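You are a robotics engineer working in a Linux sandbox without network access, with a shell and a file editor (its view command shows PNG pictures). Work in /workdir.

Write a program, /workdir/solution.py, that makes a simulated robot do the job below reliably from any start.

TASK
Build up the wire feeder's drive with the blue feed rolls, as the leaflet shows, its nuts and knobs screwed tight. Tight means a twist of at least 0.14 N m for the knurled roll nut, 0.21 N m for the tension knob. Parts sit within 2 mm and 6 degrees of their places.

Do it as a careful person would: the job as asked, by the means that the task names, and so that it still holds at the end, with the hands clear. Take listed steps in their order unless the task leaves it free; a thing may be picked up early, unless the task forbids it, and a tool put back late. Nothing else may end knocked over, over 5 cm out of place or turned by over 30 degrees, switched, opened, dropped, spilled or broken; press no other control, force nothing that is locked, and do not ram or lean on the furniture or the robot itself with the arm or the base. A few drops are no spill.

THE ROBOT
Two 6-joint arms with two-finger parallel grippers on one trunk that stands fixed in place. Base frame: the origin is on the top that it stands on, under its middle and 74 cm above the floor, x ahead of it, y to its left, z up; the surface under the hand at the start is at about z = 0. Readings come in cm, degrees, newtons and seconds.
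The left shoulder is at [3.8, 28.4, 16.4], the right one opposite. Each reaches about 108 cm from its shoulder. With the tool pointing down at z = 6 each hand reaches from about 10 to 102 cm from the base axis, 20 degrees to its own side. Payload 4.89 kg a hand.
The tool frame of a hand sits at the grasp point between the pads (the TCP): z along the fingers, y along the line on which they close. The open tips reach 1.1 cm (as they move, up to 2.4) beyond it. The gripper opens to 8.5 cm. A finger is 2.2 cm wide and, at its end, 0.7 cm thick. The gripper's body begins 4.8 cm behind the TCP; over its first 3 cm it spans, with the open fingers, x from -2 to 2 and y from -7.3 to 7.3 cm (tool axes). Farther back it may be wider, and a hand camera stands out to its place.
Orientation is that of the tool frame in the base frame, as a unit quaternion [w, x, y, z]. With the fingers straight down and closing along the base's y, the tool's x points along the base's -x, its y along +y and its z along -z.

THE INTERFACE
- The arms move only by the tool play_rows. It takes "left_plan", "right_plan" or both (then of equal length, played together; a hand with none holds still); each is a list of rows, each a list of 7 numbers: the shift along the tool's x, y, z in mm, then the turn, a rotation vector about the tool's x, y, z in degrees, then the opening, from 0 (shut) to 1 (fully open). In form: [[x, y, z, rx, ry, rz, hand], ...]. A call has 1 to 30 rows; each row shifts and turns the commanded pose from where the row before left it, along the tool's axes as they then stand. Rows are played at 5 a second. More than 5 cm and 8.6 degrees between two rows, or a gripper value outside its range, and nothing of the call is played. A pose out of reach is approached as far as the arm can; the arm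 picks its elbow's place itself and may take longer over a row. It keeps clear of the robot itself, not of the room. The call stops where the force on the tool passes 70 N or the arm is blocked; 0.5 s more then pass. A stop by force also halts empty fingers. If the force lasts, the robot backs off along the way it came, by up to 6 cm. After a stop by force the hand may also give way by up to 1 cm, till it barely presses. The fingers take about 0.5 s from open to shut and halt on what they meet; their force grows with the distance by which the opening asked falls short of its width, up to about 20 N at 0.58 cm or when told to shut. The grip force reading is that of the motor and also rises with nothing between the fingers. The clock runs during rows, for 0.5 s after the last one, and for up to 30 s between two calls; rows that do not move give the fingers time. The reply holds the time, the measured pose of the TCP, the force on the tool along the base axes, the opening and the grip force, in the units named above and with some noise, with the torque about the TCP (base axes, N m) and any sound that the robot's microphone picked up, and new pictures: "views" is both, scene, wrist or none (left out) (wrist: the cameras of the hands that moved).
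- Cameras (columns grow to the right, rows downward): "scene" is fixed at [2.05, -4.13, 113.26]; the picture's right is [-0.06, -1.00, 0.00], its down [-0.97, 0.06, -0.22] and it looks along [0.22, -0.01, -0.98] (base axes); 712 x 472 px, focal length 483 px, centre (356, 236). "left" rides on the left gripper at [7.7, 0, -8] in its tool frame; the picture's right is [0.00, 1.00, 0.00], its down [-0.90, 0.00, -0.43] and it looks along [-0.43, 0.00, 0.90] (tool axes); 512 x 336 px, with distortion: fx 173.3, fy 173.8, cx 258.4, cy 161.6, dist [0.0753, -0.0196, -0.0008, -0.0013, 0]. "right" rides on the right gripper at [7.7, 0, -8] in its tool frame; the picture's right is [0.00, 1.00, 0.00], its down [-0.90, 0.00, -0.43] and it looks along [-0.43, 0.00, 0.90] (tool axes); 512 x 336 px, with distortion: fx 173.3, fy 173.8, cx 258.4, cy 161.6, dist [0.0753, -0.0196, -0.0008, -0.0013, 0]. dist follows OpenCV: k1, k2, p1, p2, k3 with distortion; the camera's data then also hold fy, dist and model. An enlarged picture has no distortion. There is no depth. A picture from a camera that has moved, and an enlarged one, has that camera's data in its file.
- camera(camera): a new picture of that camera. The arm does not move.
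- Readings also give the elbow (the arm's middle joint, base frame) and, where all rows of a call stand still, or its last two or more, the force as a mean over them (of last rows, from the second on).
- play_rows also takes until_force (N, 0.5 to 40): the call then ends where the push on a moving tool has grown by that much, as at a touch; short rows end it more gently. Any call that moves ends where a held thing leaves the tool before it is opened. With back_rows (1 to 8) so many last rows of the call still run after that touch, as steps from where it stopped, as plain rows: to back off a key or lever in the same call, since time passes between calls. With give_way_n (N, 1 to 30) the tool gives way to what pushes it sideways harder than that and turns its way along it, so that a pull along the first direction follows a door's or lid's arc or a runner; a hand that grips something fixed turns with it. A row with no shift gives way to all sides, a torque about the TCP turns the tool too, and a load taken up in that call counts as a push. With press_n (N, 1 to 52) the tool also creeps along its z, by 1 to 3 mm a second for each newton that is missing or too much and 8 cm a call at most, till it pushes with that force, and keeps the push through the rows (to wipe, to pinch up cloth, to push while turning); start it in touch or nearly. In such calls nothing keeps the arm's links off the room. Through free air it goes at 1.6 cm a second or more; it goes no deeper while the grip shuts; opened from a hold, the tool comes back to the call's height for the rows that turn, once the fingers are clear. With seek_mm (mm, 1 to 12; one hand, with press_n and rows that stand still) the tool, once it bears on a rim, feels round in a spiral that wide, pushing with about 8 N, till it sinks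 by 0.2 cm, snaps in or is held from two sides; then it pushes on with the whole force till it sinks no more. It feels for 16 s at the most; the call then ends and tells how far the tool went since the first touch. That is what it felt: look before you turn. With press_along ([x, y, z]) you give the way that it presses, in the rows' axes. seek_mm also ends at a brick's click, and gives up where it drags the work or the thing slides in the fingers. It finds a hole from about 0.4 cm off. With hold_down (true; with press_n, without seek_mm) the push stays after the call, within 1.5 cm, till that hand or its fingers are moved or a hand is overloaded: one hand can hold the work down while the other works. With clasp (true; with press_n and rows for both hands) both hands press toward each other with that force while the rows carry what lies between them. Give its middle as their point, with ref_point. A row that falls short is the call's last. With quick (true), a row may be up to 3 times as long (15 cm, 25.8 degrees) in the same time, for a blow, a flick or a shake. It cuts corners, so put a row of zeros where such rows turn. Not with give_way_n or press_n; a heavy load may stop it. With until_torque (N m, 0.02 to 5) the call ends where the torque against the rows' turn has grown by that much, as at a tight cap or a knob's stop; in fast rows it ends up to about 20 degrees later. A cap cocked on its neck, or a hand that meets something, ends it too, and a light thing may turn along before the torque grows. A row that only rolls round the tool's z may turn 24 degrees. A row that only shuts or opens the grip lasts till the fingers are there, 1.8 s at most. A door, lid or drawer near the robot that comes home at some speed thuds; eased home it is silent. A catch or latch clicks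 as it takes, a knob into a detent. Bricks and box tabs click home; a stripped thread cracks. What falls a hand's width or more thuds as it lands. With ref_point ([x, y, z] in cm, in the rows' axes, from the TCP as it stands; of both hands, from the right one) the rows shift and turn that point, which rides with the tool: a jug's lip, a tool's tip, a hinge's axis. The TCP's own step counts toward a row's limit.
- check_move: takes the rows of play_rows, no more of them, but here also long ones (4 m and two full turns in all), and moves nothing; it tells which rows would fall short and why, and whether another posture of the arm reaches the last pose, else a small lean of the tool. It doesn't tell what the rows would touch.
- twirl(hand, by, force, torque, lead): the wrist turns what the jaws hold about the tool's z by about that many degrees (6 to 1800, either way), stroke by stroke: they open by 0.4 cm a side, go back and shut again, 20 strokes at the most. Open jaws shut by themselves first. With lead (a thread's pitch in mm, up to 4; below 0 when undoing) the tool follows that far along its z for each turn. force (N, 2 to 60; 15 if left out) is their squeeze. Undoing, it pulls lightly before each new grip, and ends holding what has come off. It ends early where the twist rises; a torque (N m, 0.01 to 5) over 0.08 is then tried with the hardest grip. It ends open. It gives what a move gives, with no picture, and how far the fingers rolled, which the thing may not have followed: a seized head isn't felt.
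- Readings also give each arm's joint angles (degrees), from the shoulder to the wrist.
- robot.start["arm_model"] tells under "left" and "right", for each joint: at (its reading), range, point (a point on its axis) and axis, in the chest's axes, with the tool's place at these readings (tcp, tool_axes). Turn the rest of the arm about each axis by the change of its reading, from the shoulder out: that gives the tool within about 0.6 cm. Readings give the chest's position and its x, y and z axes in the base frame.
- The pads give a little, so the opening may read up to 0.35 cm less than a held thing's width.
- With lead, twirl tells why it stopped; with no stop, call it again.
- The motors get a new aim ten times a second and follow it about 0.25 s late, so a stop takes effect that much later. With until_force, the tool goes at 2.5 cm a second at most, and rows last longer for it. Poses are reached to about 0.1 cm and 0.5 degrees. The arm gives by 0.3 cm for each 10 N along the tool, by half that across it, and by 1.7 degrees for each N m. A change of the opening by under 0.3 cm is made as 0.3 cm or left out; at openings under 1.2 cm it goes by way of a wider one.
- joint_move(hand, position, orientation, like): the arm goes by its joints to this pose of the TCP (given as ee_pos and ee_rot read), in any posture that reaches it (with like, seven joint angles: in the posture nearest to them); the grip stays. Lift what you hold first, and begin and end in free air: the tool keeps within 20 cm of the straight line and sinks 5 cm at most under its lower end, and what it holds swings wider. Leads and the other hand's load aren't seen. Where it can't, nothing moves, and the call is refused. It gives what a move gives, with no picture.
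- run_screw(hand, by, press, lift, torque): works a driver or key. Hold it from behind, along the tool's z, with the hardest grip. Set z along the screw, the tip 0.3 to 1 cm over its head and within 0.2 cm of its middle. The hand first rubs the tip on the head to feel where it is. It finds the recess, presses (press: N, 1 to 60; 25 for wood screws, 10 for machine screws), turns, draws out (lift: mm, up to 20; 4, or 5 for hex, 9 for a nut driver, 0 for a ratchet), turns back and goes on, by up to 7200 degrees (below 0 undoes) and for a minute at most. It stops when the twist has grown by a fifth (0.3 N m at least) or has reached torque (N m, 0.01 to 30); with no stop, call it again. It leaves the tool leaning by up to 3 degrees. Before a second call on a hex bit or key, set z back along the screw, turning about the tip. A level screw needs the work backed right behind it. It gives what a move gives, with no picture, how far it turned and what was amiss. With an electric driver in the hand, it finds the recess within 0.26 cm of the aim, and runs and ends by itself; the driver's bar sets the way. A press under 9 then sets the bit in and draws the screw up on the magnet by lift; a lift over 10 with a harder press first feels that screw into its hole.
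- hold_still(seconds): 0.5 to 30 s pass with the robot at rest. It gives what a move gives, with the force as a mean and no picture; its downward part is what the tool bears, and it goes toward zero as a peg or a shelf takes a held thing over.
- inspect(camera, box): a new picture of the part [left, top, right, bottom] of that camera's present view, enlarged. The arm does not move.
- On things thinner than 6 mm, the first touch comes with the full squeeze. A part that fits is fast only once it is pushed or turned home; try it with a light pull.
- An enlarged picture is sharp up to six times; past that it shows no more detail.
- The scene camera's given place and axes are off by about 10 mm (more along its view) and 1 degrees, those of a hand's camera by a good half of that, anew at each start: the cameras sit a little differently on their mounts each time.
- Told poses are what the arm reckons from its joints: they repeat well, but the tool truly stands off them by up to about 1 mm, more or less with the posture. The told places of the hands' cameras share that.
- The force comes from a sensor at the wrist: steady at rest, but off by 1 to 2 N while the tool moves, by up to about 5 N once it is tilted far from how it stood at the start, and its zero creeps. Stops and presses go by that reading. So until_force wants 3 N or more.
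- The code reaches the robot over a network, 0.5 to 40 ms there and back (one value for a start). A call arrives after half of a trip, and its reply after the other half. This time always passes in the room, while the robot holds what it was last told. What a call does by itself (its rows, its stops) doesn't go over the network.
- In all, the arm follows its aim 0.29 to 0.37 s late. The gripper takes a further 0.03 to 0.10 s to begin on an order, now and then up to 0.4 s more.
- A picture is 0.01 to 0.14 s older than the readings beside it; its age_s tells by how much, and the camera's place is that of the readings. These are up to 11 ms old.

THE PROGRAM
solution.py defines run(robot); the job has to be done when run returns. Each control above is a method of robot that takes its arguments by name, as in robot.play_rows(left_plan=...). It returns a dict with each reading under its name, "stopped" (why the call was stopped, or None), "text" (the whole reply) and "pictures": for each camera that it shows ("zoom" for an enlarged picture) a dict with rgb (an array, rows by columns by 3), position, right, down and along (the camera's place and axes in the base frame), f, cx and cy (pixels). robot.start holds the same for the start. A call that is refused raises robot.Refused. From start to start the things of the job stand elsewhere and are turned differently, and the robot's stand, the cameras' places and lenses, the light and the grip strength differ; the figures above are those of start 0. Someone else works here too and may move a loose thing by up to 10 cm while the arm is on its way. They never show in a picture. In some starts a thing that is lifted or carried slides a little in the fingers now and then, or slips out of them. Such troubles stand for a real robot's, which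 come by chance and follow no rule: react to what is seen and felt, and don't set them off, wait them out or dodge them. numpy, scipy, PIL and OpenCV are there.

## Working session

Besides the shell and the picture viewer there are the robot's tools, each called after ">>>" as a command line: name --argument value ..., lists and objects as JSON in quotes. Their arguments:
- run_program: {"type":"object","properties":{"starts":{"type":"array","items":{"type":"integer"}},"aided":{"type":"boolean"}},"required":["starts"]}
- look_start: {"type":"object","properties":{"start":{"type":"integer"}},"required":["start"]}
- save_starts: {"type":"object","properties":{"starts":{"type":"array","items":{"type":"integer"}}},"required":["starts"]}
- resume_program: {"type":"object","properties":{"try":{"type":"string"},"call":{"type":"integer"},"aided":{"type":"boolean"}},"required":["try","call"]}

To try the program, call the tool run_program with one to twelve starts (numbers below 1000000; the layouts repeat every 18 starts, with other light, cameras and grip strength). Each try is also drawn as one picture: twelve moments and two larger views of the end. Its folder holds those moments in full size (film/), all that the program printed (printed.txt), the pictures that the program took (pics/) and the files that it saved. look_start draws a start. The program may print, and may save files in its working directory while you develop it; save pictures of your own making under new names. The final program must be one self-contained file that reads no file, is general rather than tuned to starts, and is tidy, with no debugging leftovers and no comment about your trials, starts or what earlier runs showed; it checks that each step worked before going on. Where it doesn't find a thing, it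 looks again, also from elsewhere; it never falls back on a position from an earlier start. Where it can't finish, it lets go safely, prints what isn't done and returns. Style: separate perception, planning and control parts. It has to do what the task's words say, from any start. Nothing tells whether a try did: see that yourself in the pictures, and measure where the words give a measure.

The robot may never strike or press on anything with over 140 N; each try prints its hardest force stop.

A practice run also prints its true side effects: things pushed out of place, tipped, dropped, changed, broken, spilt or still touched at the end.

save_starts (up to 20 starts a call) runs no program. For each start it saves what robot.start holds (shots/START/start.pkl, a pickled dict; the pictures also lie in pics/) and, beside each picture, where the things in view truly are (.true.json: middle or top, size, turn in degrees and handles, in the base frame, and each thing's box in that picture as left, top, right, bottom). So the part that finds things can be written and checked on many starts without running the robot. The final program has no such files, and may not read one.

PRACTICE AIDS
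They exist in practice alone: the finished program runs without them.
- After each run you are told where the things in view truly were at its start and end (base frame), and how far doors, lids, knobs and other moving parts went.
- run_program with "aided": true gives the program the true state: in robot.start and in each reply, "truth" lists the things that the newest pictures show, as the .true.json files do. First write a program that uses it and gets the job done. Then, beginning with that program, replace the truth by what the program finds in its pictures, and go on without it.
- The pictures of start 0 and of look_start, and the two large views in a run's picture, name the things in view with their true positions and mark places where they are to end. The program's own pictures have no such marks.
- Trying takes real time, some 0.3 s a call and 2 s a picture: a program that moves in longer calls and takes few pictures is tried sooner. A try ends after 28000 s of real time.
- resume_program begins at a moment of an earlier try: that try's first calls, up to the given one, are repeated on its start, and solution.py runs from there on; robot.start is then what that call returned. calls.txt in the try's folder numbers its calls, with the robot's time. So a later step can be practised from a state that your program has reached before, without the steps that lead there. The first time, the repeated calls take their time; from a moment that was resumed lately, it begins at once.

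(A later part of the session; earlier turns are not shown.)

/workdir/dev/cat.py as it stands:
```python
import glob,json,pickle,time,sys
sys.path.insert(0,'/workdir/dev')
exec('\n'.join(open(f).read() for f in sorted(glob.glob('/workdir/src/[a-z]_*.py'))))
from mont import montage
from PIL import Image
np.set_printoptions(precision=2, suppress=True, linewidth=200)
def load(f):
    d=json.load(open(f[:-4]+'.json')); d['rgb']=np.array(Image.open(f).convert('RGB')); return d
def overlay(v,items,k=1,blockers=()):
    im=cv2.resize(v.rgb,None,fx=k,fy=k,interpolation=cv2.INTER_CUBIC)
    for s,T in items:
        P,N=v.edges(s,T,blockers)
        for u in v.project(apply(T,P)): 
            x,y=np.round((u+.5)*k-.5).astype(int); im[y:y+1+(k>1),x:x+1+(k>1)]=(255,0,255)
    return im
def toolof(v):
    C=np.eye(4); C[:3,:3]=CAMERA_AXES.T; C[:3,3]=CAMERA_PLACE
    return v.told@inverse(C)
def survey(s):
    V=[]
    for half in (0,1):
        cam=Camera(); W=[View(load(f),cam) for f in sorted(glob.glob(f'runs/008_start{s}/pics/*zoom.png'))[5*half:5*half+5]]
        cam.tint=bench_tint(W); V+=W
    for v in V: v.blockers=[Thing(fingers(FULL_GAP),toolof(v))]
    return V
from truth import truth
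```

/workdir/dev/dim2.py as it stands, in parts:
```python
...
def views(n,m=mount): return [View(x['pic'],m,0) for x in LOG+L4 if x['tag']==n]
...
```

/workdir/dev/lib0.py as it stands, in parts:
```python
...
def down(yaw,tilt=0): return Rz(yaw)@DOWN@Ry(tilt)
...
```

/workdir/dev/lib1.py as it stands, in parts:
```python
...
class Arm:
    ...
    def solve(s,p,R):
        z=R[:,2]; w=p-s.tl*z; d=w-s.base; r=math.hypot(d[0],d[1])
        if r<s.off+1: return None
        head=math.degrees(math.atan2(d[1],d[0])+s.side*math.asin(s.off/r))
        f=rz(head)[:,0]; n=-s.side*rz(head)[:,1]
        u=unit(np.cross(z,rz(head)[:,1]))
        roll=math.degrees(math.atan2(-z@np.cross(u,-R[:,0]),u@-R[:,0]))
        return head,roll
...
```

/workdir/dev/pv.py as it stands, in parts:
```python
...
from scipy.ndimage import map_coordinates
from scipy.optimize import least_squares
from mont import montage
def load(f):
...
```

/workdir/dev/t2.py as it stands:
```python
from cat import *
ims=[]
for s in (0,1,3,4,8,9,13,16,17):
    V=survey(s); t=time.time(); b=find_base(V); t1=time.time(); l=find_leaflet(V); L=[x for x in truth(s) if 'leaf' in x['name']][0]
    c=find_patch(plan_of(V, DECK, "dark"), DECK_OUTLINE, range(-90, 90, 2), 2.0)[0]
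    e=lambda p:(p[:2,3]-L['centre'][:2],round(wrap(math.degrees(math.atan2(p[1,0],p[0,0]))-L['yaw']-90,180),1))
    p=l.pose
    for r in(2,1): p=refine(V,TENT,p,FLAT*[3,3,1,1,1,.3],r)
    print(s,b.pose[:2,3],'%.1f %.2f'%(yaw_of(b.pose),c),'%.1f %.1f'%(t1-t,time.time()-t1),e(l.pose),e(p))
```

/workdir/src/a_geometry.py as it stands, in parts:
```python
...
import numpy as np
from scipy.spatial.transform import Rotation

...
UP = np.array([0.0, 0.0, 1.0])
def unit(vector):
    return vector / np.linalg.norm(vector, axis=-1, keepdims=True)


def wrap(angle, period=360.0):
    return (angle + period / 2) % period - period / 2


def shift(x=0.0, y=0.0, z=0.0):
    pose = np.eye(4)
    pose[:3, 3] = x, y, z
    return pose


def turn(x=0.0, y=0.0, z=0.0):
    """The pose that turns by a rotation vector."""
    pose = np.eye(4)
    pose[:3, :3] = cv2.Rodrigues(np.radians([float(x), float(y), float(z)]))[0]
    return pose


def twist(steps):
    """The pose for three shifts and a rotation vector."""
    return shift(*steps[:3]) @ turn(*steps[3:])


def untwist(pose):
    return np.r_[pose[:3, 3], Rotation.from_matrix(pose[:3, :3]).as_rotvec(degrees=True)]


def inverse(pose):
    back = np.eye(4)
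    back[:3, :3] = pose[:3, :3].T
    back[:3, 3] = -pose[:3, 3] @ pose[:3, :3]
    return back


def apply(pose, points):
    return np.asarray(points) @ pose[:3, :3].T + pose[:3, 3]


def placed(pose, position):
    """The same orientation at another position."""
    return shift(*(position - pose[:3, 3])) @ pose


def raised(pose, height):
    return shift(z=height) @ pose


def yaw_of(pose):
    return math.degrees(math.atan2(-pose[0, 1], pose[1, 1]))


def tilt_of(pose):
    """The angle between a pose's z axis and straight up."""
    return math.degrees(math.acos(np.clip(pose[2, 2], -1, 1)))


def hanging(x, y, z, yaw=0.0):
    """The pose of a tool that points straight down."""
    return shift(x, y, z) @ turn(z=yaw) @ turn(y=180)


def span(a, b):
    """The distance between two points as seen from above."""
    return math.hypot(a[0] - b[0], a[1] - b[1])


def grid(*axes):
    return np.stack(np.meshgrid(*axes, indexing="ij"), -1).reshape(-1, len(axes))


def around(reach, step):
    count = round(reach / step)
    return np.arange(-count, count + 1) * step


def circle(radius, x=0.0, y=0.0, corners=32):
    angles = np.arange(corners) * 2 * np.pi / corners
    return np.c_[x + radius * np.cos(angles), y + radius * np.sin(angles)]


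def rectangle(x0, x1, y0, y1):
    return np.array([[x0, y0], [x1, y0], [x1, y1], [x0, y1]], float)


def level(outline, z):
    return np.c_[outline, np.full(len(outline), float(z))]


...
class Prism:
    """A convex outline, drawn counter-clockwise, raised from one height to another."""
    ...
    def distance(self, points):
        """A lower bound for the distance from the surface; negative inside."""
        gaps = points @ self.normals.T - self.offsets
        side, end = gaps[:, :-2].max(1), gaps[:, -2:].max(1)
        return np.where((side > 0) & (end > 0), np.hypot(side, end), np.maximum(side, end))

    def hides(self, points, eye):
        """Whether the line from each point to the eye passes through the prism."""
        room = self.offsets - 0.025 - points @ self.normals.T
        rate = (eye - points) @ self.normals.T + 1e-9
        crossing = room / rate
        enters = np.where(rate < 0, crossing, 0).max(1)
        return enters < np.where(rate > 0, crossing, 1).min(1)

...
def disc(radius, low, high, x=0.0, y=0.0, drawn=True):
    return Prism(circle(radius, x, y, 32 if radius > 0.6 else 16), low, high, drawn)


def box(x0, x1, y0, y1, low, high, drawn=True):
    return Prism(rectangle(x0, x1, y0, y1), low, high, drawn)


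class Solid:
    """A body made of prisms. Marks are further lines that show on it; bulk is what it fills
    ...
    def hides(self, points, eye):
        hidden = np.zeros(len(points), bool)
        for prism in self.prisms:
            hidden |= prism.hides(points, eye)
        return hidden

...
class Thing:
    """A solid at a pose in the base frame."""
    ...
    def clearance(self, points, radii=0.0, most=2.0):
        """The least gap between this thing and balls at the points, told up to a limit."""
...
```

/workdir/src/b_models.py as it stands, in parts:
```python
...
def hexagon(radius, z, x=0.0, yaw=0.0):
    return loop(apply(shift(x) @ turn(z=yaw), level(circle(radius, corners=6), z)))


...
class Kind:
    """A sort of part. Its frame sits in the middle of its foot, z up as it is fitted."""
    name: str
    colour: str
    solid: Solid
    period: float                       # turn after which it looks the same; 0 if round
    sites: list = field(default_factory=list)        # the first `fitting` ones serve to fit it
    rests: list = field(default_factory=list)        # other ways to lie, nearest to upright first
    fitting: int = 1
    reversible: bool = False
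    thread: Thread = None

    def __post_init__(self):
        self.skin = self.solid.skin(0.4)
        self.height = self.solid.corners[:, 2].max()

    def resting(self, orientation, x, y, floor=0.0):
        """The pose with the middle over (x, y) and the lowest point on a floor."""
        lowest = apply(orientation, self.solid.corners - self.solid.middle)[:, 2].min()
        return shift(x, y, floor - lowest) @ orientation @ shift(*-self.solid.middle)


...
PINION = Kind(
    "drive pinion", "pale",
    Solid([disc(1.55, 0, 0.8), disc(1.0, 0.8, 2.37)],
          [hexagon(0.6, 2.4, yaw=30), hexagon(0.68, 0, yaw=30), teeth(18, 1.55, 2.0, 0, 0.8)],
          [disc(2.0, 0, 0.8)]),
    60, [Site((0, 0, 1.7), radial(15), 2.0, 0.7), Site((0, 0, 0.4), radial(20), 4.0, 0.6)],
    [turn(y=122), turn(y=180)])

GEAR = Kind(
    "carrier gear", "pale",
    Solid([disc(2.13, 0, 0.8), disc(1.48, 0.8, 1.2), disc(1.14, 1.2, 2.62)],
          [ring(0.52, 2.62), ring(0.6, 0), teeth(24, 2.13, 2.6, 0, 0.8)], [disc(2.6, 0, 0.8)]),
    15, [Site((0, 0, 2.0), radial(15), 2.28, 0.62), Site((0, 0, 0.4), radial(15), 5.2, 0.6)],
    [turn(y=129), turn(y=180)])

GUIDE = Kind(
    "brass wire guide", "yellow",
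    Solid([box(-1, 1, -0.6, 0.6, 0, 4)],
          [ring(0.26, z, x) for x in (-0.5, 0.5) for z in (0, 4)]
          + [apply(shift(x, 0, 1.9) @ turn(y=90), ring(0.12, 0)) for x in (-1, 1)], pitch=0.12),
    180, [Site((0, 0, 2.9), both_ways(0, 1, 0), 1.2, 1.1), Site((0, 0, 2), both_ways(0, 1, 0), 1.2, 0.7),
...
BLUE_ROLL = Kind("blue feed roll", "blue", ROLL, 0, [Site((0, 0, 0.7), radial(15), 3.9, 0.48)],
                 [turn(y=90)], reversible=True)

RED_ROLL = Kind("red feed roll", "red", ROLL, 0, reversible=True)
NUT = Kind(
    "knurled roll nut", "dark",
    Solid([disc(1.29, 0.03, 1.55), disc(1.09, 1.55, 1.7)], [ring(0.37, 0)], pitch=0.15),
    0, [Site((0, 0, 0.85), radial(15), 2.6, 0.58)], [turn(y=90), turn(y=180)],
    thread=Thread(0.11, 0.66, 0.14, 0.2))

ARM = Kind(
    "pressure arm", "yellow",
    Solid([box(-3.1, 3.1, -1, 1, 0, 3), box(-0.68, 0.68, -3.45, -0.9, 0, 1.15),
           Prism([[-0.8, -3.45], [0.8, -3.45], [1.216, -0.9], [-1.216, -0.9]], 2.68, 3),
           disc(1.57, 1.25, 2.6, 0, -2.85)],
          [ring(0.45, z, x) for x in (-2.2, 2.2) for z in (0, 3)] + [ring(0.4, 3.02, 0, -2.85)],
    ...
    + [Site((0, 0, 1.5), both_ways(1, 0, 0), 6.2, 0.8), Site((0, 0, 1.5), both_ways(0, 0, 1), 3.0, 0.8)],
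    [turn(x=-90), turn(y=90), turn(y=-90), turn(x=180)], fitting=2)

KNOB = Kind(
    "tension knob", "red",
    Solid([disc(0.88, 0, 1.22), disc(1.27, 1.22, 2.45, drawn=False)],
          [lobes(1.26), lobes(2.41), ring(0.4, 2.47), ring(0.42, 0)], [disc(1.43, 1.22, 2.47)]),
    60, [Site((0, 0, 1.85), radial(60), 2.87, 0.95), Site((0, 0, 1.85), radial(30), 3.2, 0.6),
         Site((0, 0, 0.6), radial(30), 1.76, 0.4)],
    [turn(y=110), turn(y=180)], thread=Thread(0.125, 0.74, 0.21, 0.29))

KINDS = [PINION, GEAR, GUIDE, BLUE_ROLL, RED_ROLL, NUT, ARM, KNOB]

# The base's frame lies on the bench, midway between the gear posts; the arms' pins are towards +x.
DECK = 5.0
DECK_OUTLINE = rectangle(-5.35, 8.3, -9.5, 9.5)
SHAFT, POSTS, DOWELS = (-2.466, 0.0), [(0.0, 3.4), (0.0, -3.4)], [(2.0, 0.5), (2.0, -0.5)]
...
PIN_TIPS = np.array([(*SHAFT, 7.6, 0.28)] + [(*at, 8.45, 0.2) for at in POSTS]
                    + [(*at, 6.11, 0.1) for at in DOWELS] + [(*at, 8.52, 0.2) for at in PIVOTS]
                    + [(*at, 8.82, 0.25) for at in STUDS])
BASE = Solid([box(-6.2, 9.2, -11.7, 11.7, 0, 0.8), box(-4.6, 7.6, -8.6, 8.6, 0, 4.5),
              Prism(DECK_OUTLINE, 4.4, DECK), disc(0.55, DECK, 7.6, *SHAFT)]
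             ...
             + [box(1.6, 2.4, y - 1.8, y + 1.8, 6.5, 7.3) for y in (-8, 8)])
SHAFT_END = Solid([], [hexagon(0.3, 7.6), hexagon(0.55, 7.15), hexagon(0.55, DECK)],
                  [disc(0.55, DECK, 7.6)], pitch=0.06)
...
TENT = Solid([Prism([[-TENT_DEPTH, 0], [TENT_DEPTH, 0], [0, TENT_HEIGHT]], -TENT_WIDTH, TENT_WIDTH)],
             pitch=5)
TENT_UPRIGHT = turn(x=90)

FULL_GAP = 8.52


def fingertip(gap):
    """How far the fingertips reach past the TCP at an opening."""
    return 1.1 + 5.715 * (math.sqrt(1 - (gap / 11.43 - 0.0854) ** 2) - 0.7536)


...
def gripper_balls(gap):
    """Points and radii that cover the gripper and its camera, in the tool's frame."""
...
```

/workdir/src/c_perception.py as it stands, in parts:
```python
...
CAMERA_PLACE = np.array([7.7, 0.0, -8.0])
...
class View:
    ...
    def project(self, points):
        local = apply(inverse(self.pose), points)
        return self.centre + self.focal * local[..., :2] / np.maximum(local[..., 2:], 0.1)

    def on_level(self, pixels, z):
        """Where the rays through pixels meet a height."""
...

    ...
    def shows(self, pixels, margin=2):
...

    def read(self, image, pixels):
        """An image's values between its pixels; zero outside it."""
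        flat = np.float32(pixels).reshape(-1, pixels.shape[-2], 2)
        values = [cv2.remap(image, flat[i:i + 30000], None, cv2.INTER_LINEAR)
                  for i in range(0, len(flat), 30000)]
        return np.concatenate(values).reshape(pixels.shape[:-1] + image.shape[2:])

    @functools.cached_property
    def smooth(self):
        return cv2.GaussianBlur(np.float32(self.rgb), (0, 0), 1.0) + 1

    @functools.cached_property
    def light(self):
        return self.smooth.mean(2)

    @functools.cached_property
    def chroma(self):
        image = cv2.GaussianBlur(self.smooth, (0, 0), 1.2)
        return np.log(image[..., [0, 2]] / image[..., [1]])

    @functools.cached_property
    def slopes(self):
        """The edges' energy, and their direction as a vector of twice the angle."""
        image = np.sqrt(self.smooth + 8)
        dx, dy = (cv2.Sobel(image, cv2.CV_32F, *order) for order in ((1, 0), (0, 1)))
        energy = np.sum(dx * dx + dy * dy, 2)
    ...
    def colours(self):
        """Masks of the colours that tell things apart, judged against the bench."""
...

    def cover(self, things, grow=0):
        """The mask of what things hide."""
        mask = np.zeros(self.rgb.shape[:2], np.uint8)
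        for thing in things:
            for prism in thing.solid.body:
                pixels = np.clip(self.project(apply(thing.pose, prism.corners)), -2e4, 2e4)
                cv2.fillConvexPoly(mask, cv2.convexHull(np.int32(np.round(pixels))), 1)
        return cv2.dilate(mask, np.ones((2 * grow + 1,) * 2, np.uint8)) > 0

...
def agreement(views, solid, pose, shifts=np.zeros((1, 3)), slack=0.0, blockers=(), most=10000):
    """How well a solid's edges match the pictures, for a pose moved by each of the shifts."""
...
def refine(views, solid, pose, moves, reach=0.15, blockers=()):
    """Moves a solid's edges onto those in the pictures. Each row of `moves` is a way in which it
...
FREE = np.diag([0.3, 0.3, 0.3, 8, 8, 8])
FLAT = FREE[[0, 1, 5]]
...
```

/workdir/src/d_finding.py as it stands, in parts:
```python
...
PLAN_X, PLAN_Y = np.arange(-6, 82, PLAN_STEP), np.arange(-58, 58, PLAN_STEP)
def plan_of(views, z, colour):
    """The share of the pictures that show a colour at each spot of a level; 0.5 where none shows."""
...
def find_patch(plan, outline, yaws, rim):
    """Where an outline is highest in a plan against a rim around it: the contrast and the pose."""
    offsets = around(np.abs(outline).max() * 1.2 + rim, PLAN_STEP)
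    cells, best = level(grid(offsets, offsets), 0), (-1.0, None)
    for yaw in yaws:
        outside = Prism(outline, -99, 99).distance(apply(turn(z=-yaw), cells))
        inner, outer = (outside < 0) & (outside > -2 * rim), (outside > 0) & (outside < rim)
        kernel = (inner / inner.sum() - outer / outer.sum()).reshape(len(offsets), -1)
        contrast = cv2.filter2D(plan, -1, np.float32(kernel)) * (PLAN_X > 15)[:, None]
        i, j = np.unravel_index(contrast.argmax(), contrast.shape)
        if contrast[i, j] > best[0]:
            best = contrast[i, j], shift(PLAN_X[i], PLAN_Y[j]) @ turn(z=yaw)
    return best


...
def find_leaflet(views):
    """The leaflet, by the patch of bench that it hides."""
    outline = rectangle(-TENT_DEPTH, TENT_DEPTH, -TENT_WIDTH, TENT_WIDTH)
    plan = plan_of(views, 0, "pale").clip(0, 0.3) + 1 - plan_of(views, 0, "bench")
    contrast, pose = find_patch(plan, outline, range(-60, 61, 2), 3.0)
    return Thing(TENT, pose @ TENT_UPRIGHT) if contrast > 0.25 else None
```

```bash
cd /workdir; python3 - <<'EOF'
p='src/b_models.py'; s=open(p).read()
s=s.replace("box(-6.2, 9.2, -11.7, 11.7, 0, 0.8)","box(-5.7, 8.7, -11.2, 11.2, 0, 0.8)")
s=s.replace('''    rests: list = field(default_factory=list)        # other ways to lie, nearest to upright first
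''','''    rests: list = field(default_factory=list)        # the ways it can lie other than upright
    leeway: float = 0.0                 # tilt from which it falls back onto its foot
''')
s=s.replace("[turn(y=122), turn(y=180)])","[turn(y=122), turn(y=180)], 35)").replace("[turn(y=129), turn(y=180)])","[turn(y=129), turn(y=180)], 35)")
s=s.replace("[turn(y=90)], reversible=True)","[turn(y=90)], 35, reversible=True)")
s=s.replace("[turn(y=90), turn(y=180)],\n    thread","[turn(y=90), turn(y=180)], 20,\n    thread")
s=s.replace("turn(x=180)], fitting=2)","turn(x=180)], 5, fitting=2)").replace("[turn(y=110), turn(y=180)], thread","[turn(y=110), turn(y=180)], 8, thread")
s=s.replace('''        self.height = self.solid.corners[:, 2].max()
''','''        self.height = self.solid.corners[:, 2].max()
        self.round = self.period <= 60
''')
s=s.replace('''KINDS = [PINION, GEAR, GUIDE, BLUE_ROLL, RED_ROLL, NUT, ARM, KNOB]
''','''KINDS = [PINION, GEAR, GUIDE, BLUE_ROLL, RED_ROLL, NUT, ARM, KNOB]
LUMP = Solid([disc(2.2, 0, 3)])         # stands for a thing that is seen but not recognised
''')
s=s.replace('''FULL_GAP = 8.52
''','''MAST = Solid([disc(4.7, 0, 100), box(0, 7.8, -2.8, 2.8, 8.5, 13.5)], pitch=5)
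FULL_GAP = 8.52


@functools.lru_cache(maxsize=None)
def shoulder(side):
    """An arm's column and shoulder, with x along the arm's heading."""
    return Solid([disc(7.6, 0, 3), disc(6.4, 0, 23), box(-6.4, 6.4, *sorted((0, -21 * side)), 10, 23)],
                 pitch=5)
''')
open(p,'w').write(s)

p='src/c_perception.py'; s=open(p).read()
s=s.replace('''    def cover(self, things, grow=0):''','''    @functools.cached_property
    def foreground(self):
        """The mask of what differs from its wider surroundings."""
        small = cv2.resize(self.rgb, None, fx=0.125, fy=0.125, interpolation=cv2.INTER_AREA)
        reach = round(self.scale(self.on_level(self.size / 2, 0)[0]) * 0.9)
        usual = cv2.resize(np.float32(cv2.medianBlur(small, 2 * reach + 1)), tuple(map(int, self.size))) + 1
        ratio = self.light / usual.mean(2)
        tinge = np.linalg.norm(self.chroma - np.log(usual[..., [0, 2]] / usual[..., [1]]), axis=2)
        return (tinge > 0.065) | (ratio < 0.56) | (ratio > 1.25)

    def cover(self, things, grow=0):''')
open(p,'w').write(s)

p='src/d_finding.py'; s=open(p).read()
s=s.replace("* (PLAN_X > 15)[:, None]","* (abs(PLAN_X - 42) < 27)[:, None]")
s=s.replace('''    plan = plan_of(views, 0, "pale").clip(0, 0.3) + 1 - plan_of(views, 0, "bench")
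    contrast, pose = find_patch(plan, outline, range(-60, 61, 2), 3.0)
    return Thing(TENT, pose @ TENT_UPRIGHT) if contrast > 0.25 else None
''','''    plan = plan_of(views, 0, "pale") + 1 - plan_of(views, 0, "bench")
    contrast, pose = find_patch(plan, outline, range(-60, 61, 2), 3.0)
    pose = refine(views, TENT, pose @ TENT_UPRIGHT, FLAT * [3, 3, 1, 1, 1, 0.3], 2.0)
    return Thing(TENT, pose) if contrast > 0.4 else None


def find_open_spots(views):
    """Places with bare bench all around them."""
    bare = cv2.erode(np.uint8(plan_of(views, 0, "bench") > 0.45), np.ones((15, 15), np.uint8),
                     borderValue=0)
    return grid(PLAN_X[::6], PLAN_Y[::6])[bare[::6, ::6].ravel() > 0]


# ---- the base's exact pose, and the camera's mount, from the bright tips of the pins ----

def tip_scores(view, pose, reach, step):
    """Level shifts, and how well a bright disc shows at each pin's tip when moved by each."""
    shifts = level(grid(around(reach, step), around(reach, step)), 0)
    rim, scores = level(circle(1, corners=16), 0), []
    for *tip, radius in PIN_TIPS:
        inner, outer = (view.project(apply(pose, tip + share * radius * rim) + shifts[:, None])
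                        for share in (0.7, 1.4))
        contrast = view.read(view.light, inner) - view.read(view.light, outer)
        scores.append(np.sqrt(contrast.clip(0)).mean(1) * view.shows(outer).all(1))
    return shifts, np.array(scores)


def match_pins(view, poses):
    """The one of the poses, shifted, that best puts the pins' tips where a picture has them."""
    matches = []
    for pose in poses:
        shifts, scores = tip_scores(view, pose, 1.8, 0.09)
        total = scores.sum(0)
        matches.append((total.max(), shift(*shifts[total.argmax()]) @ pose))
    return max(matches, key=lambda match: match[0])[1]


def calibrate(views, rough):
    """Sets the mount of the views' camera and gives the base's pose; None if they don't fit."""
    camera, middle = views[0].camera, shift(*DECK_OUTLINE.mean(0))
    camera.mount = np.eye(4)
    pose = match_pins(views[0], [rough @ middle @ turn(z=half + yaw) @ inverse(middle)
                                 for half in (0, 180) for yaw in around(6, 1.5)])
    guesses, values = [match_pins(view, [pose]) for view in views], np.zeros(9)

    def settle(values):
        camera.mount = twist(values[:6])
        return pose @ shift(*values[6:8]) @ turn(z=values[8])

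    def misfit(values):
        tips = apply(settle(values), PIN_TIPS[:, :3])
        errors = [view.project(tips[pin]) - pixel for view, pin, pixel in sightings]
        return np.r_[np.ravel(errors), 0.5 * values[:6]]

    for reach in (0.3, 0.15):
        sightings = []
        for view, guess in zip(views, guesses):
            shifts, scores = tip_scores(view, guess, reach, reach / 15)
            pixels = view.project(apply(guess, PIN_TIPS[:, :3]) + shifts[scores.argmax(1)])
            sightings += [(view, pin, pixels[pin]) for pin in np.flatnonzero(scores.max(1) > 3)]
        solution = least_squares(misfit, values, loss="cauchy", f_scale=4 * reach)
        values, guesses = solution.x, [settle(solution.x)] * len(views)
    fitting = np.sum(np.linalg.norm(solution.fun[:-6].reshape(-1, 2), axis=1) < 1.2)
    return guesses[0] if fitting >= 5 * len(views) else None


def shaft_yaw(views, base):
    """The direction, in the base's frame, of a corner of the hex shaft."""
    centre = shift(*SHAFT)
    poses = [base @ centre @ turn(z=yaw) for yaw in range(-30, 30, 3)]
    shifts = level(grid(around(0.09, 0.03), around(0.09, 0.03)), 0)
    _, pose = best_fit(views, SHAFT_END, poses, shifts, FLAT * [0.3, 0.3, 1, 1, 1, 1], slack=0.02)
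    return yaw_of(inverse(base) @ pose)


# ---- loose parts ----

@dataclass
class Blob:
    """A patch of one colour that may be a part."""
    colour: str
    pixel: np.ndarray
    point: np.ndarray


def patches(mask, size):
    """The connected patches of a mask, with gaps and specks under a size in pixels removed."""
    kernel = cv2.getStructuringElement(cv2.MORPH_ELLIPSE, (2 * round(size / 2) + 1,) * 2)
    mask = cv2.morphologyEx(cv2.medianBlur(np.uint8(mask), 3), cv2.MORPH_CLOSE, kernel)
    count, labels, stats, middles = cv2.connectedComponentsWithStats(mask)
    return [(labels == i, stats[i, cv2.CC_STAT_AREA], middles[i]) for i in range(1, count)
            if stats[i, cv2.CC_STAT_AREA] > 2 * size * size]


def find_blobs(view, fixed):
    """What stands on the bench in a picture; the strong colours come first."""
    free = ~view.cover([*fixed, *view.blockers], 3)
    scale, blobs = view.scale(view.on_level(view.size / 2, 0)[0]), []
    rim = np.ones((2 * round(0.9 * scale) + 1,) * 2, np.uint8)
    coloured = view.colours["yellow"] | view.colours["red"] | view.colours["blue"]
    for colour in ("yellow", "red", "blue", "plain"):
        mask = view.foreground & ~coloured if colour == "plain" else view.colours[colour]
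        for patch, area, pixel in patches(mask & free, 0.35 * scale):
            point = view.on_level(pixel, 1.4)[0]
            beside = (cv2.dilate(np.uint8(patch), rim) > 0) & ~patch & free
            on_bench = np.mean(~view.foreground[beside] & ~view.colours["dark"][beside]) if beside.any() else 0
            if (1.3 < area / view.scale(point) ** 2 < 55 and on_bench > 0.35
                    and view.shows(pixel, 1.6 * view.scale(point))):
                dark = np.mean(view.colours["dark"][patch]) > 0.55
                blobs.append(Blob(colour if colour != "plain" else "dark" if dark else "pale", pixel, point))
    return blobs


def best_fit(views, solid, poses, shifts, moves, blockers=(), slack=0.08, tries=3):
    """Searches among poses and shifts, and refines the best few: the best score and its pose."""
    ranked = []
    for pose in poses:
        scores = agreement(views, solid, pose, shifts, slack, most=90)
        ranked.append((scores.max(), shift(*shifts[scores.argmax()]) @ pose))
    ranked.sort(key=lambda entry: -entry[0])
    fits = [refine(views, solid, pose, moves, 3 * slack, blockers) for _, pose in ranked[:tries]]
    return max(((agreement(views, solid, pose, blockers=blockers)[0], pose) for pose in fits),
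               key=lambda fit: fit[0])


def spins(kind):
    """Turns about a part's own axis that cover all the ways it can look."""
    return [turn(z=yaw) for yaw in np.arange(0, max(kind.period, 1), min(6, 2 + kind.period / 15))]


def recognise(view, blob, blockers):
    """The upright part that a close picture shows at a blob: the score and the part."""
    shifts, best = level(grid(around(1.4, 0.175), around(1.4, 0.175)), 0), (0.0, None)
    for kind in KINDS:
        if kind.colour == blob.colour or {kind.colour, blob.colour} == {"pale", "dark"}:
            poses = [kind.resting(spin, *blob.point[:2]) for spin in spins(kind)]
            score, pose = best_fit([view], kind.solid, poses, shifts, FLAT, blockers)
            score *= kind.weight
            if score > best[0]:
                best = score, Thing(kind.solid, pose, kind)
    return best


def find_change(view, before):
    """The middle of the largest patch that differs from an earlier picture from the same place."""
    marks = view.on_level(rectangle(0, view.size[0], 0, view.size[1]), DECK + 1.5)
    warp = cv2.getPerspectiveTransform(*(np.float32(v.project(marks)) for v in (before, view)))
    old = cv2.warpPerspective(before.smooth, warp, tuple(map(int, view.size)))
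    change = np.log((view.smooth + 15) / (old + 15))
    change = np.abs(change - np.median(change, (0, 1))).max(2) * (old.min(2) >= 1)
    scale = view.scale(marks.mean(0))
    mask = cv2.medianBlur(np.uint8(change > 0.3), 5) & ~view.cover(view.blockers, 4)
    found = patches(mask, 0.5 * scale)
    _, area, pixel = max(found, key=lambda patch: patch[1], default=(None, 0, None))
    return pixel if area > 1.0 * scale ** 2 else None


def triangulate(views, pixels):
    """The point nearest to the rays through one pixel of each picture."""
    rays = [unit(view.on_level(pixel, 0)[0] - view.eye) for view, pixel in zip(views, pixels)]
    across = [np.eye(3) - np.outer(ray, ray) for ray in rays]
    return np.linalg.solve(sum(across), sum(a @ view.eye for a, view in zip(across, views)))


def attitudes(kind, step):
    """Orientations that cover all the ways a part can be turned, about a step apart."""
    half = kind.reversible or kind is GUIDE
    return [turn(z=yaw) @ turn(y=tilt) @ turn(z=spin)
            for tilt in np.arange(0, 91 if half else 181, step)
            for yaw in np.linspace(0, 360, 1 + round(360 / step * math.sin(math.radians(tilt))), endpoint=False)
            for spin in np.arange(0, max(kind.period, 1), 60 if kind.round else step)]


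def resolve(views, kind, point, floor, blockers):
    """The pose of a part that may lie any way near a point: the score and the pose."""
    shifts = level(grid(around(1.6, 0.2), around(1.6, 0.2)), 0)
    poses = [kind.resting(spin, *point[:2], floor) for spin in spins(kind)]
    fits = [best_fit(views, kind.solid, poses, shifts, FLAT, blockers)]
    for rest in kind.rests:
        poses = [kind.resting(turn(z=yaw) @ rest, *point[:2], floor) for yaw in range(0, 360, 10)]
        fits.append(best_fit(views, kind.solid, poses, shifts, FLAT, blockers))
    fits = [polish(views, kind, pose, blockers) for _, pose in fits]
    score, pose = max(fits, key=lambda fit: fit[0])
    if score * kind.weight < SURE:
        poses = [shift(*point) @ attitude @ shift(*-kind.solid.middle) for attitude in attitudes(kind, 18)]
        shifts = grid(*[around(1.2, 0.3)] * 3)
        _, free = best_fit(views, kind.solid, poses, shifts, FREE, blockers, slack=0.15, tries=12)
        score, pose = max((score * 1.05, pose), polish(views, kind, free, blockers), key=lambda fit: fit[0])
    return score * kind.weight, pose


def polish(views, kind, pose, blockers):
    """Settles a part's turn about its own axis, and lets it move freely to fit."""
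    poses = [pose @ spin for spin in spins(kind)] if kind.round else [pose]
    score, pose = best_fit(views, kind.solid, poses, np.zeros((1, 3)), FREE, blockers, slack=0.05)
    if kind.reversible and tilt_of(pose) > 90:
        pose = pose @ shift(z=kind.height) @ turn(x=180)
    return score, pose
''')
s=s.replace("# ---- loose parts ----\n","# ---- loose parts ----\n\nSURE, LIKELY = 0.6, 0.4                 # weighted scores at which a part counts as recognised\n\n")
open(p,'w').write(s)
p='src/a_geometry.py'; s=open(p).read()
s=s.replace("from scipy.spatial.transform","from scipy.optimize import least_squares\nfrom scipy.spatial.transform")
open(p,'w').write(s)
p='src/b_models.py'; s=open(p).read()
s=s.replace('''    thread: Thread = None
''','''    thread: Thread = None
    weight: float = 1.0                 # evens out the scores of parts whose edges show faintly
''')
s=s.replace("[turn(y=122), turn(y=180)], 35)","[turn(y=122), turn(y=180)], 35, weight=1.3)").replace("[turn(y=129), turn(y=180)], 35)","[turn(y=129), turn(y=180)], 35, weight=1.5)")
s=s.replace("[hexagon(0.6, 2.4, yaw=30)","[hexagon(0.6, 2.4, yaw=30)")
s=s.replace("SHAFT_END = Solid([], [hexagon(0.3, 7.6), hexagon(0.55, 7.15), hexagon(0.55, DECK)],","SHAFT_END = Solid([], [hexagon(0.3, 7.6), hexagon(0.55, 7.15)],")
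open(p,'w').write(s)
EOF
cat > src/e_planning.py <<'EOF'


# ======================================================================================
# Planning
# ======================================================================================

UPPER_ARM, FOREARM, WRIST_OFFSET, WRIST_BAR, TOOL_LENGTH = 42.5, 39.2, 13.8, 10.0, 24.2
ROLL_LIMIT, ROW_TURN, MOST_LEAN, CEILING = 168.0, 8.0, 68.0, 42.0
OPENING_MARGIN, RELEASE_MARGIN, HOVER = 1.3, 0.7, 4.0


class Bench:
    """Where everything is believed to be."""

    def __init__(self):
        self.base = self.leaflet = None
        self.robot = {"mast": Thing(MAST, np.eye(4))}
        self.fitted, self.loose, self.open_spots = [], [], np.zeros((0, 2))

    @property
    def fixed(self):
        return [*self.robot.values(), *filter(None, (self.base, self.leaflet)), *self.fitted]

    def rebase(self, pose):
        """Takes over one hand's measure of the base's pose."""
        change = pose @ inverse(self.base.pose)
        for thing in (self.base, *self.fitted):
            thing.pose = change @ thing.pose

    def over_deck(self, point, margin=0.0):
        local = apply(inverse(self.base.pose), [point])
        return Prism(DECK_OUTLINE, -99, 99).distance(local)[0] < margin

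    def carrying_height(self):
        return max((kind.height for kind in KINDS
                    if kind is not GUIDE or all(t.kind is not GUIDE for t in self.fitted))) + 0.7


@dataclass
class Posture:
    heading: float
    roll: float
    links: np.ndarray                   # points along the forearm and the wrist


class Arm:
    """The kinematics of an arm with its elbow up."""

    def __init__(self, base):
        self.base, self.side = base, int(np.sign(base[1]))

    def heading(self, tool):
        offset = tool[:3, 3] - TOOL_LENGTH * tool[:3, 2] - self.base
        swing = math.asin(min(1.0, WRIST_OFFSET / math.hypot(*offset[:2])))
        return math.degrees(math.atan2(offset[1], offset[0]) + self.side * swing)

    def posture(self, tool):
        heading, along = self.heading(tool), tool[:3, 2]
        ahead, left = turn(z=heading)[:3, :2].T
        wrist, bar = tool[:3, 3] - TOOL_LENGTH * along, unit(np.cross(along, left))
        roll = math.degrees(math.atan2(along @ np.cross(bar, tool[:3, 0]), -bar @ tool[:3, 0]))
        joint = wrist - WRIST_BAR * bar
        forward, rise = (joint - self.base) @ ahead, joint[2] - self.base[2]
        reach = math.hypot(forward, rise)
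        pitch = math.atan2(rise, forward) + math.acos(np.clip(
            (UPPER_ARM ** 2 + reach ** 2 - FOREARM ** 2) / (2 * UPPER_ARM * reach), -1, 1))
        elbow = self.base + UPPER_ARM * (math.cos(pitch) * ahead + math.sin(pitch) * UP)
        end = self.base + forward * ahead + rise * UP
        links = np.vstack([np.linspace(elbow, end, 9), np.linspace(end, joint, 4), np.linspace(joint, wrist, 3)])
        return Posture(heading, roll, links)

    def reaches(self, posture):
        end = posture.links[8] - self.base
        return (abs(posture.roll) < ROLL_LIMIT and np.linalg.norm(end) < 79.5
                and end @ turn(z=posture.heading)[:3, 0] > 11.8)

    def wound_yaw(self, tool):
        """The tool's yaw, counted on past half a turn as the wrist has it."""
        posture = self.posture(tool)
        near = posture.heading + posture.roll
        return near + wrap(yaw_of(tool) - near)

    def body(self, heading):
        return Thing(shoulder(self.side), shift(*self.base[:2]) @ turn(z=heading))

    def swung(self, heading):
        """A pose high over the bench, with the arm swung outwards to a heading."""
        frame = shift(*self.base[:2]) @ turn(z=self.side * heading)
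        return frame @ hanging(38, -self.side * WRIST_OFFSET, 36)


@dataclass
class Grasp:
    site: Site
    tool: np.ndarray                    # the tool's pose in the part's frame
    cost: float


@dataclass
class Handling:
    """A way to take a part, and its pose where it is then fitted or set down."""
    grasp: Grasp
    goal: np.ndarray
    fits: bool


def rank_of(kind, up):
    """How many times a part must be turned over, given which way is up in its frame."""
    height = abs(up[2]) if kind.reversible else up[2]
    return 0 if height > 0.7 else 1 if height > -0.87 else 2


def grip_pose(site, closing, along, depth, aside=0.0):
    """The tool's pose in a part's frame, with the fingertips a depth past a site's point."""
    pose = shift(*site.point)
    pose[:3, :3] = np.c_[np.cross(closing, along), closing, along]
    return pose @ shift(aside, 0, depth - fingertip(site.width))


def swing_to(start, end, share=1.0):
    """The shortest turn of one direction towards another."""
    axis = np.cross(start, end) + [1e-9, 0, 0]
    return turn(*unit(axis) * share * math.degrees(math.acos(np.clip(start @ end, -1, 1))))


def lean_of(tool):
    return 180 - tilt_of(tool)


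class Planner:
    """Plans one arm's paths, viewpoints and grasps among the things on the bench."""

    def __init__(self, arm, bench):
        self.arm, self.bench = arm, bench

    def room(self, tool, gap, load=None, skip=None, most=2.5):
        """The least clearance of arm, gripper and load (points in the tool's frame) at a pose."""
        posture = self.arm.posture(tool)
        if not self.arm.reaches(posture):
            return -1.0
        points, radii = gripper_balls(round(gap, 1))
        least = min(most, 3 * (apply(tool, points)[:, 2] - radii).min(), posture.links[:, 2].min() - 7)
        if load is not None:
            points, radii = np.vstack([points, load]), np.r_[radii, np.zeros(len(load))]
        points = apply(tool, points)
        least = self.arm.body(posture.heading).clearance(points, radii, least)
        points, radii = np.vstack([points, posture.links]), np.r_[radii, np.full(len(posture.links), 6.3)]
        for thing in (*self.bench.fixed, *self.bench.loose):
            if thing is not skip and least > 0:
                least = thing.clearance(points, radii + (1.2 if thing is self.bench.leaflet else 0), least)
        return least

    # ---- paths ----

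    def track(self, start, goal, vias, step):
        """Poses from start to goal by way of points, with the yaw turned the way the wrist can."""
        first, last = self.arm.wound_yaw(start), self.arm.wound_yaw(goal)
        plain = turn(z=-first) @ start
        lean = untwist(inverse(plain) @ turn(z=-last) @ goal)[3:]
        corners = np.array([start[:2, 3], *vias, goal[:2, 3]])
        run = np.r_[0, np.cumsum(np.linalg.norm(np.diff(corners, axis=0), axis=1))]
        count = math.ceil(max(run[-1] / step, (abs(last - first) + np.linalg.norm(lean)) / ROW_TURN, 1))
        return [placed(turn(z=first + share * (last - first)) @ plain @ turn(*share * lean),
                       [*(np.interp(share * run[-1], run, axis) for axis in corners.T), 0])
                for share in np.linspace(0, 1, count + 1)]

    def heights(self, track, lowest, gap, load, step):
        """For each pose of a track a height that clears everything, without dips; or None."""
        points = gripper_balls(round(gap, 1))[0]
        points = points if load is None else np.vstack([points, load])
        margin, needed = (1.6 if load is None else 0.8), []
        for pose in track:
            floor = max(lowest, self.bench.carrying_height() - apply(pose, points)[:, 2].min())
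            ladder = floor + np.r_[0:8:0.8, 8:CEILING - floor:3]
            z = next((z for z in ladder if self.room(raised(pose, z), gap, load) >= margin), None)
            if z is None:
                return None
            needed.append(z)
        needed = np.minimum(np.maximum.accumulate(needed), np.maximum.accumulate(needed[::-1])[::-1])
        apart = np.abs(np.subtract.outer(*[np.arange(len(track))] * 2))
        return np.max(needed - (apart - 1).clip(0) * step, axis=1)

    def routes(self, start, goal, gap, load, step):
        """Clear paths, the lowest and shortest first."""
        ends, found = (start[2, 3], goal[2, 3]), []
        middle, course = (start[:2, 3] + goal[:2, 3]) / 2, goal[:2, 3] - start[:2, 3]
        across = unit(course[::-1] * [1, -1] + 1e-6)
        for aside in (0, 8, -8, 18, -18):
            track = self.track(start, goal, [middle + aside * across], step)
            heights = self.heights(track, min(ends), gap, load, step)
            if heights is not None:
                path = [raised(pose, z) for pose, z in zip(track, heights)] + [goal]
                if aside == 0 and heights.max() < max(*ends, 13) + 4:
                    yield path
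                else:
                    found.append((heights.max() + abs(aside) / 3, path))
        yield from (path for _, path in sorted(found, key=lambda entry: entry[0]))

    # ---- viewpoints ----

    def lookouts(self, point, height, present, eyes=()):
        """Poses with a free, steep view of a point, from another side than any of the eyes."""
        offsets = [(7, 0), (2, 0), (-3, 0), (11, 0), (7, 8), (7, -8), (0, 9), (0, -9), (5, 16), (5, -16)]
        options = []
        for offset, extra, yaw in itertools.product(offsets, (0, 6, 14, 22), range(0, 360, 30)):
            tool = hanging(*point[:2], height + extra, yaw_of(present) + yaw) @ shift(*-np.array(offset))
            sight = unit(apply(tool, CAMERA_PLACE) - point)
            if all(sight @ unit(eye - point) < 0.88 for eye in eyes):
                turning = abs(self.arm.wound_yaw(tool) - self.arm.wound_yaw(present))
                options.append((turning / 120 + math.degrees(math.acos(sight[2])) / 12 + extra / 5, tool))
        marks = point + level(circle(1.8, corners=6), 0)
        screens = [thing for thing in self.bench.fixed
                   if thing is self.bench.leaflet or not self.bench.over_deck(point, 0.5)]
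        for _, tool in sorted(options, key=lambda option: option[0]):
            eye, body = apply(tool, CAMERA_PLACE), self.arm.body(self.arm.heading(tool))
            if (self.room(tool, FULL_GAP) > 2
                    and sum(thing.hides(marks, eye).sum() for thing in (body, *screens)) <= 1):
                yield tool

    # ---- grasps ----

    def can_take(self, part, grasp):
        """Whether the open gripper gets to a grasp, and touches the part with its pads alone."""
        width, tool = grasp.site.width, part.pose @ grasp.tool
        for gap, back in ((width + 0.2, 0), (width + OPENING_MARGIN, 0), (width + OPENING_MARGIN, 1.5),
                          (width + OPENING_MARGIN, HOVER)):
            pose = tool @ shift(z=-back)
            points, radii = gripper_balls(round(gap, 1))
            if (self.room(pose, gap, skip=part) < 0.3
                    or part.clearance(apply(pose, points), radii) < (0.02 if gap < width + 1 else 0.1)):
                return False
        return True

    def fitting_grasps(self, part):
        for site in part.kind.sites[:part.kind.fitting]:
            for closing, (less, aside) in itertools.product(site.closing, [(0, 0), (0.2, 0)]):
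                yield Grasp(site, grip_pose(site, closing, -UP, site.depth - less, aside), 400 * less)

    def fittings(self, part, seats):
        """Ways to take a part and bring it to one of its seat poses, the least turning first."""
        @functools.lru_cache(maxsize=None)
        def seat_room(width, x, y, z, yaw):
            return self.room(hanging(x, y, z, yaw), width + RELEASE_MARGIN, skip=part)

        options = []
        for grasp in self.fitting_grasps(part):
            tool = part.pose @ grasp.tool
            if lean_of(tool) < MOST_LEAN and self.room(tool, grasp.site.width, skip=part) > 0:
                crowding = 100 * (1.2 - self.room(tool, grasp.site.width + OPENING_MARGIN, skip=part, most=1.2))
                for seat in seats(grasp):
                    goal = seat @ grasp.tool
                    room = seat_room(grasp.site.width, *np.round(goal[:3, 3], 2), round(yaw_of(goal) / 3) * 3)
                    if room > 0.12:
                        turning = abs(self.arm.wound_yaw(goal) - self.arm.wound_yaw(tool))
                        cost = grasp.cost + crowding + turning + abs(self.arm.posture(tool).roll) / 2
                        options.append((cost + 400 * max(0, 0.5 - room), Handling(grasp, seat, True)))
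        tried = set()
        for _, handling in sorted(options, key=lambda option: option[0]):
            if id(handling.grasp) not in tried:
                tried.add(id(handling.grasp))
                if self.can_take(part, handling.grasp):
                    yield handling

    def any_grasps(self, part):
        """Grasps from all sides, also shallow ones with a corner of the pads."""
        up = part.pose[2, :3]
        for order, site in enumerate(part.kind.sites):
            for closing in (axis for axis in site.closing if abs(axis @ up) < 0.75):
                steepest = -unit(up - closing * (closing @ up))
                for lean in np.arange(-65, 66, 5 if len(site.closing) < 8 else 65 / 6):
                    along = apply(turn(*lean * closing), steepest)
                    if math.degrees(math.acos(np.clip(-along @ up, -1, 1))) < MOST_LEAN:
                        for share, aside in itertools.product((1, 0.6, 0.3), (0, -0.4, 0.4, -0.75, 0.75)):
                            cost = 30 * (1 - share) + 20 * abs(aside) + 8 * order + 40 * abs(closing @ up)
                            yield Grasp(site, grip_pose(site, closing, along, site.depth * share, aside), cost)

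    @staticmethod
    def releases(kind, grasp):
        """Orientations in which a held part can be let go: their rank, a cost and the orientation."""
        back = -grasp.tool[:3, 2]
        for rest in (np.eye(4), *kind.rests, *[turn(x=180)] * kind.reversible):
            up = rest[2, :3]
            if kind.round:
                up = np.r_[unit(back[:2] + 1e-9) * np.linalg.norm(up[:2]), up[2]]
            for up in [up] if kind is not GUIDE or abs(up[2]) > 0.9 else [up, -up]:
                rank, angle = rank_of(kind, up), math.degrees(math.acos(np.clip(up @ back, -1, 1)))
                tilt = np.clip(angle - 30, 0, kind.leeway if rank == 0 else 8)
                if angle - tilt < MOST_LEAN:
                    leaning = apply(swing_to(up, back, tilt / max(angle, 1e-6)), up)
                    yield rank, angle - tilt / 2, swing_to(leaning, UP)

    def release_pose(self, kind, grasp, orientation):
        """The part's pose over the origin with the gripper just off the bench; None if far up."""
        pose = kind.resting(orientation, 0, 0)
        points, radii = gripper_balls(round(grasp.site.width, 1))
        lift = max(0.0, 0.2 - (apply(pose @ grasp.tool, points)[:, 2] - radii).min())
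        return raised(pose, lift) if lift < 0.4 else None

    def free_places(self, part, grasp, pose, near):
        """A release pose moved to open spots of the bench that the hand can serve."""
        others = [t for t in (*self.bench.fixed, *self.bench.loose) if t is not part]
        gap, spots = grasp.site.width + OPENING_MARGIN, []
        for spot in level(self.bench.open_spots, 1):
            if 34 < span(spot, self.arm.base) < 70:
                space = min(thing.clearance(spot[None], 0.0, 12.0) for thing in others)
                if space > 5:
                    spots.append((span(spot, near[:3, 3]) + span(spot, self.bench.base.middle) / 2 - 5 * space, spot))
        for _, spot in sorted(spots, key=lambda entry: entry[0])[:25]:
            goals = [shift(*spot[:2]) @ turn(z=yaw) @ pose for yaw in range(0, 360, 30)]
            goals.sort(key=lambda goal: abs(self.arm.wound_yaw(goal @ grasp.tool) - self.arm.wound_yaw(near)))
            for goal in goals:
                if all(self.room(raised(goal @ grasp.tool, z), gap, skip=part) > 0.3 for z in (0, HOVER, 9)):
                    yield goal

    def regrasps(self, part):
        """Ways to take a part and set it down in the open, as near to upright as can be."""
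        present, options = rank_of(part.kind, part.pose[2, :3]), []
        for grasp in self.any_grasps(part):
            lean = lean_of(part.pose @ grasp.tool)
            options += [(200 * rank + grasp.cost + max(lean, cost) + (lean + cost) / 4, grasp, orientation)
                        for rank, cost, orientation in self.releases(part.kind, grasp) if rank <= present]
        for _, grasp, orientation in sorted(options, key=lambda option: option[0]):
            pose = self.release_pose(part.kind, grasp, orientation)
            if pose is not None and self.can_take(part, grasp):
                goal = next(self.free_places(part, grasp, pose, part.pose @ grasp.tool), None)
                if goal is not None:
                    yield Handling(grasp, goal, False)

    def settings_down(self, part, grasp, near):
        """Poses in which a part that is held already can be set down."""
        for _, _, orientation in sorted(self.releases(part.kind, grasp), key=lambda entry: entry[:2]):
            pose = self.release_pose(part.kind, grasp, orientation)
            if pose is not None:
                yield from self.free_places(part, grasp, pose, near)
EOF
python3 dev/t2.py
```

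```text
0 [ 29.5 -10. ] -0.0 0.55 0.3 0.7 (array([ 0.81, -0.28]), -0.4) (array([ 0.81, -0.31]), -0.4)
1 [29. 11.] -0.0 0.66 0.3 0.7 (array([0.14, 0.42]), 1.0) (array([0.15, 0.39]), 0.8)
3 [29.  -9.5] -0.0 0.60 0.3 0.7 (array([ 0.22, -0.07]), 2.5) (array([ 0.24, -0.03]), 2.5)
4 [ 24.5 -10. ] -0.0 0.56 0.3 0.7 (array([ 0.69, -0.01]), 0.8) (array([0.7 , 0.03]), 1.0)
8 [24.  0.] -0.0 0.67 0.3 0.7 (array([0.31, 0.1 ]), 1.6) (array([0.24, 0.22]), 1.4)
9 [24.5  0. ] -4.0 0.50 0.3 0.7 (array([-0.34,  0.5 ]), -0.4) (array([-0.32,  0.53]), -0.6)
13 [ 29. -15.] -0.0 0.70 0.3 0.7 (array([ 0.53, -0.22]), 0.3) (array([ 0.52, -0.23]), 0.2)
16 [24.  0.] -0.0 0.65 0.3 0.7 (array([-0.05, -0.22]), 0.2) (array([-0.07, -0.21]), 0.3)
17 [29.  -9.5] -0.0 0.64 0.3 0.7 (array([0.39, 0.82]), 1.2) (array([0.51, 0.84]), 1.3)
```

```bash
cd /workdir; sed -n '/^def seat/,$p' runs/020_start0/solution.py | tail -n +3; grep -rhoE "the force on the tool changed by as much as was asked[^'|]*" runs/0*/printed.txt runs/0*/calls.txt | sort | uniq -c | sort -rn | head -3; head -5 runs/020_start0/calls.txt | cut -c1-200
```

```text
def T(b,*names): print([(t['name'][:6],t['centre'],t['yaw'],t['tilt']) for t in b.r.camera(camera='left')['truth'] if any(n in t['name'] for n in names) and t['centre'][2]>4])
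def screw(H,c,w,y0,y1,pitch):
    p,R=H.pose(); z=p[2]; H.aim=(p-[0,0,.15],R); y=yaw_of(R); total=0
    for i in range(14):
        n=int((y-y1)/12)
        ok=H.send([[0,0,pitch*12/360,0,0,12,0]]*n,until_torque=.08,trust=0); d=(y-yaw_of(H.pose()[1]))%360; total+=d; z-=pitch*d/3600; H.st('turn %d'%total)
        if not ok: break
        if i==0:
            H.go((np.r_[c[:2],z+.15],H.aim[1]),trust=0); H.still(3,trust=0); H.st('pull'); H.go((np.r_[c[:2],z],H.aim[1]),trust=0)
        H.grip(w+.6); m=int((y0-y1)/20); H.send([[0,0,0,0,0,-20,H.op]]*m,trust=0); H.go((np.r_[c[:2],z],H.aim[1])); H.grip(0); y=yaw_of(H.pose()[1])
        if i%3==0: T(H.b,'nut','knob')
    for i in range(12):
        H.still(3,trust=0); print('%.1f'%yaw_of(H.pose()[1]),H.get('moment')[2],end='; '); H.extra(); H.send([[0,0,0,0,0,3,0]],trust=0)
    print(); H.grip(w+.6); T(H.b,'nut','guide','knob'); p,R=H.aim; H.go((p+[0,0,7],R),step=2)
def run(robot):
    b=Bot(robot); H=Hand(b,'left'); H.op=0
    screw(H,W(0,3.4,0),2.6,90,-150,1.0)
    c=np.array([34.1,29.8,0])+rz(11)@[0,1.7,0]
    o=pick(H,(c+rz(11)@[2.65,0,0])[:2],.8,11,2.0); hover(H,W(6.5,-3.4-2.65,8.85+.4+o[2]),PY-90); seat(H,o,4.8); leave(H,2,W(6.5,-3.4,8)); T(b,'arm')
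    o=pick(H,(15.1,-18.9),.8,-85,2.9); hover(H,W(6.5,-5.6,8.85+.4+o[2]),PY+90); seat(H,o,2,5); screw(H,W(6.5,-5.6,0),2.9,90,-150,1.0)
    b.zoom_at('left',W(4,0,8),3)
      8 the force on the tool changed by as much as was asked; the commanded pose now li
      7 the force on the tool changed by as much as was asked; the commanded pose now l
      3 the force on the tool changed by as much as was asked; the commanded pose now lies on the row
1 5.9 s play_rows
2 7.9 s play_rows
3 9.1 s play_rows
4 9.9 s play_rows
5 10.7 s play_rows
```

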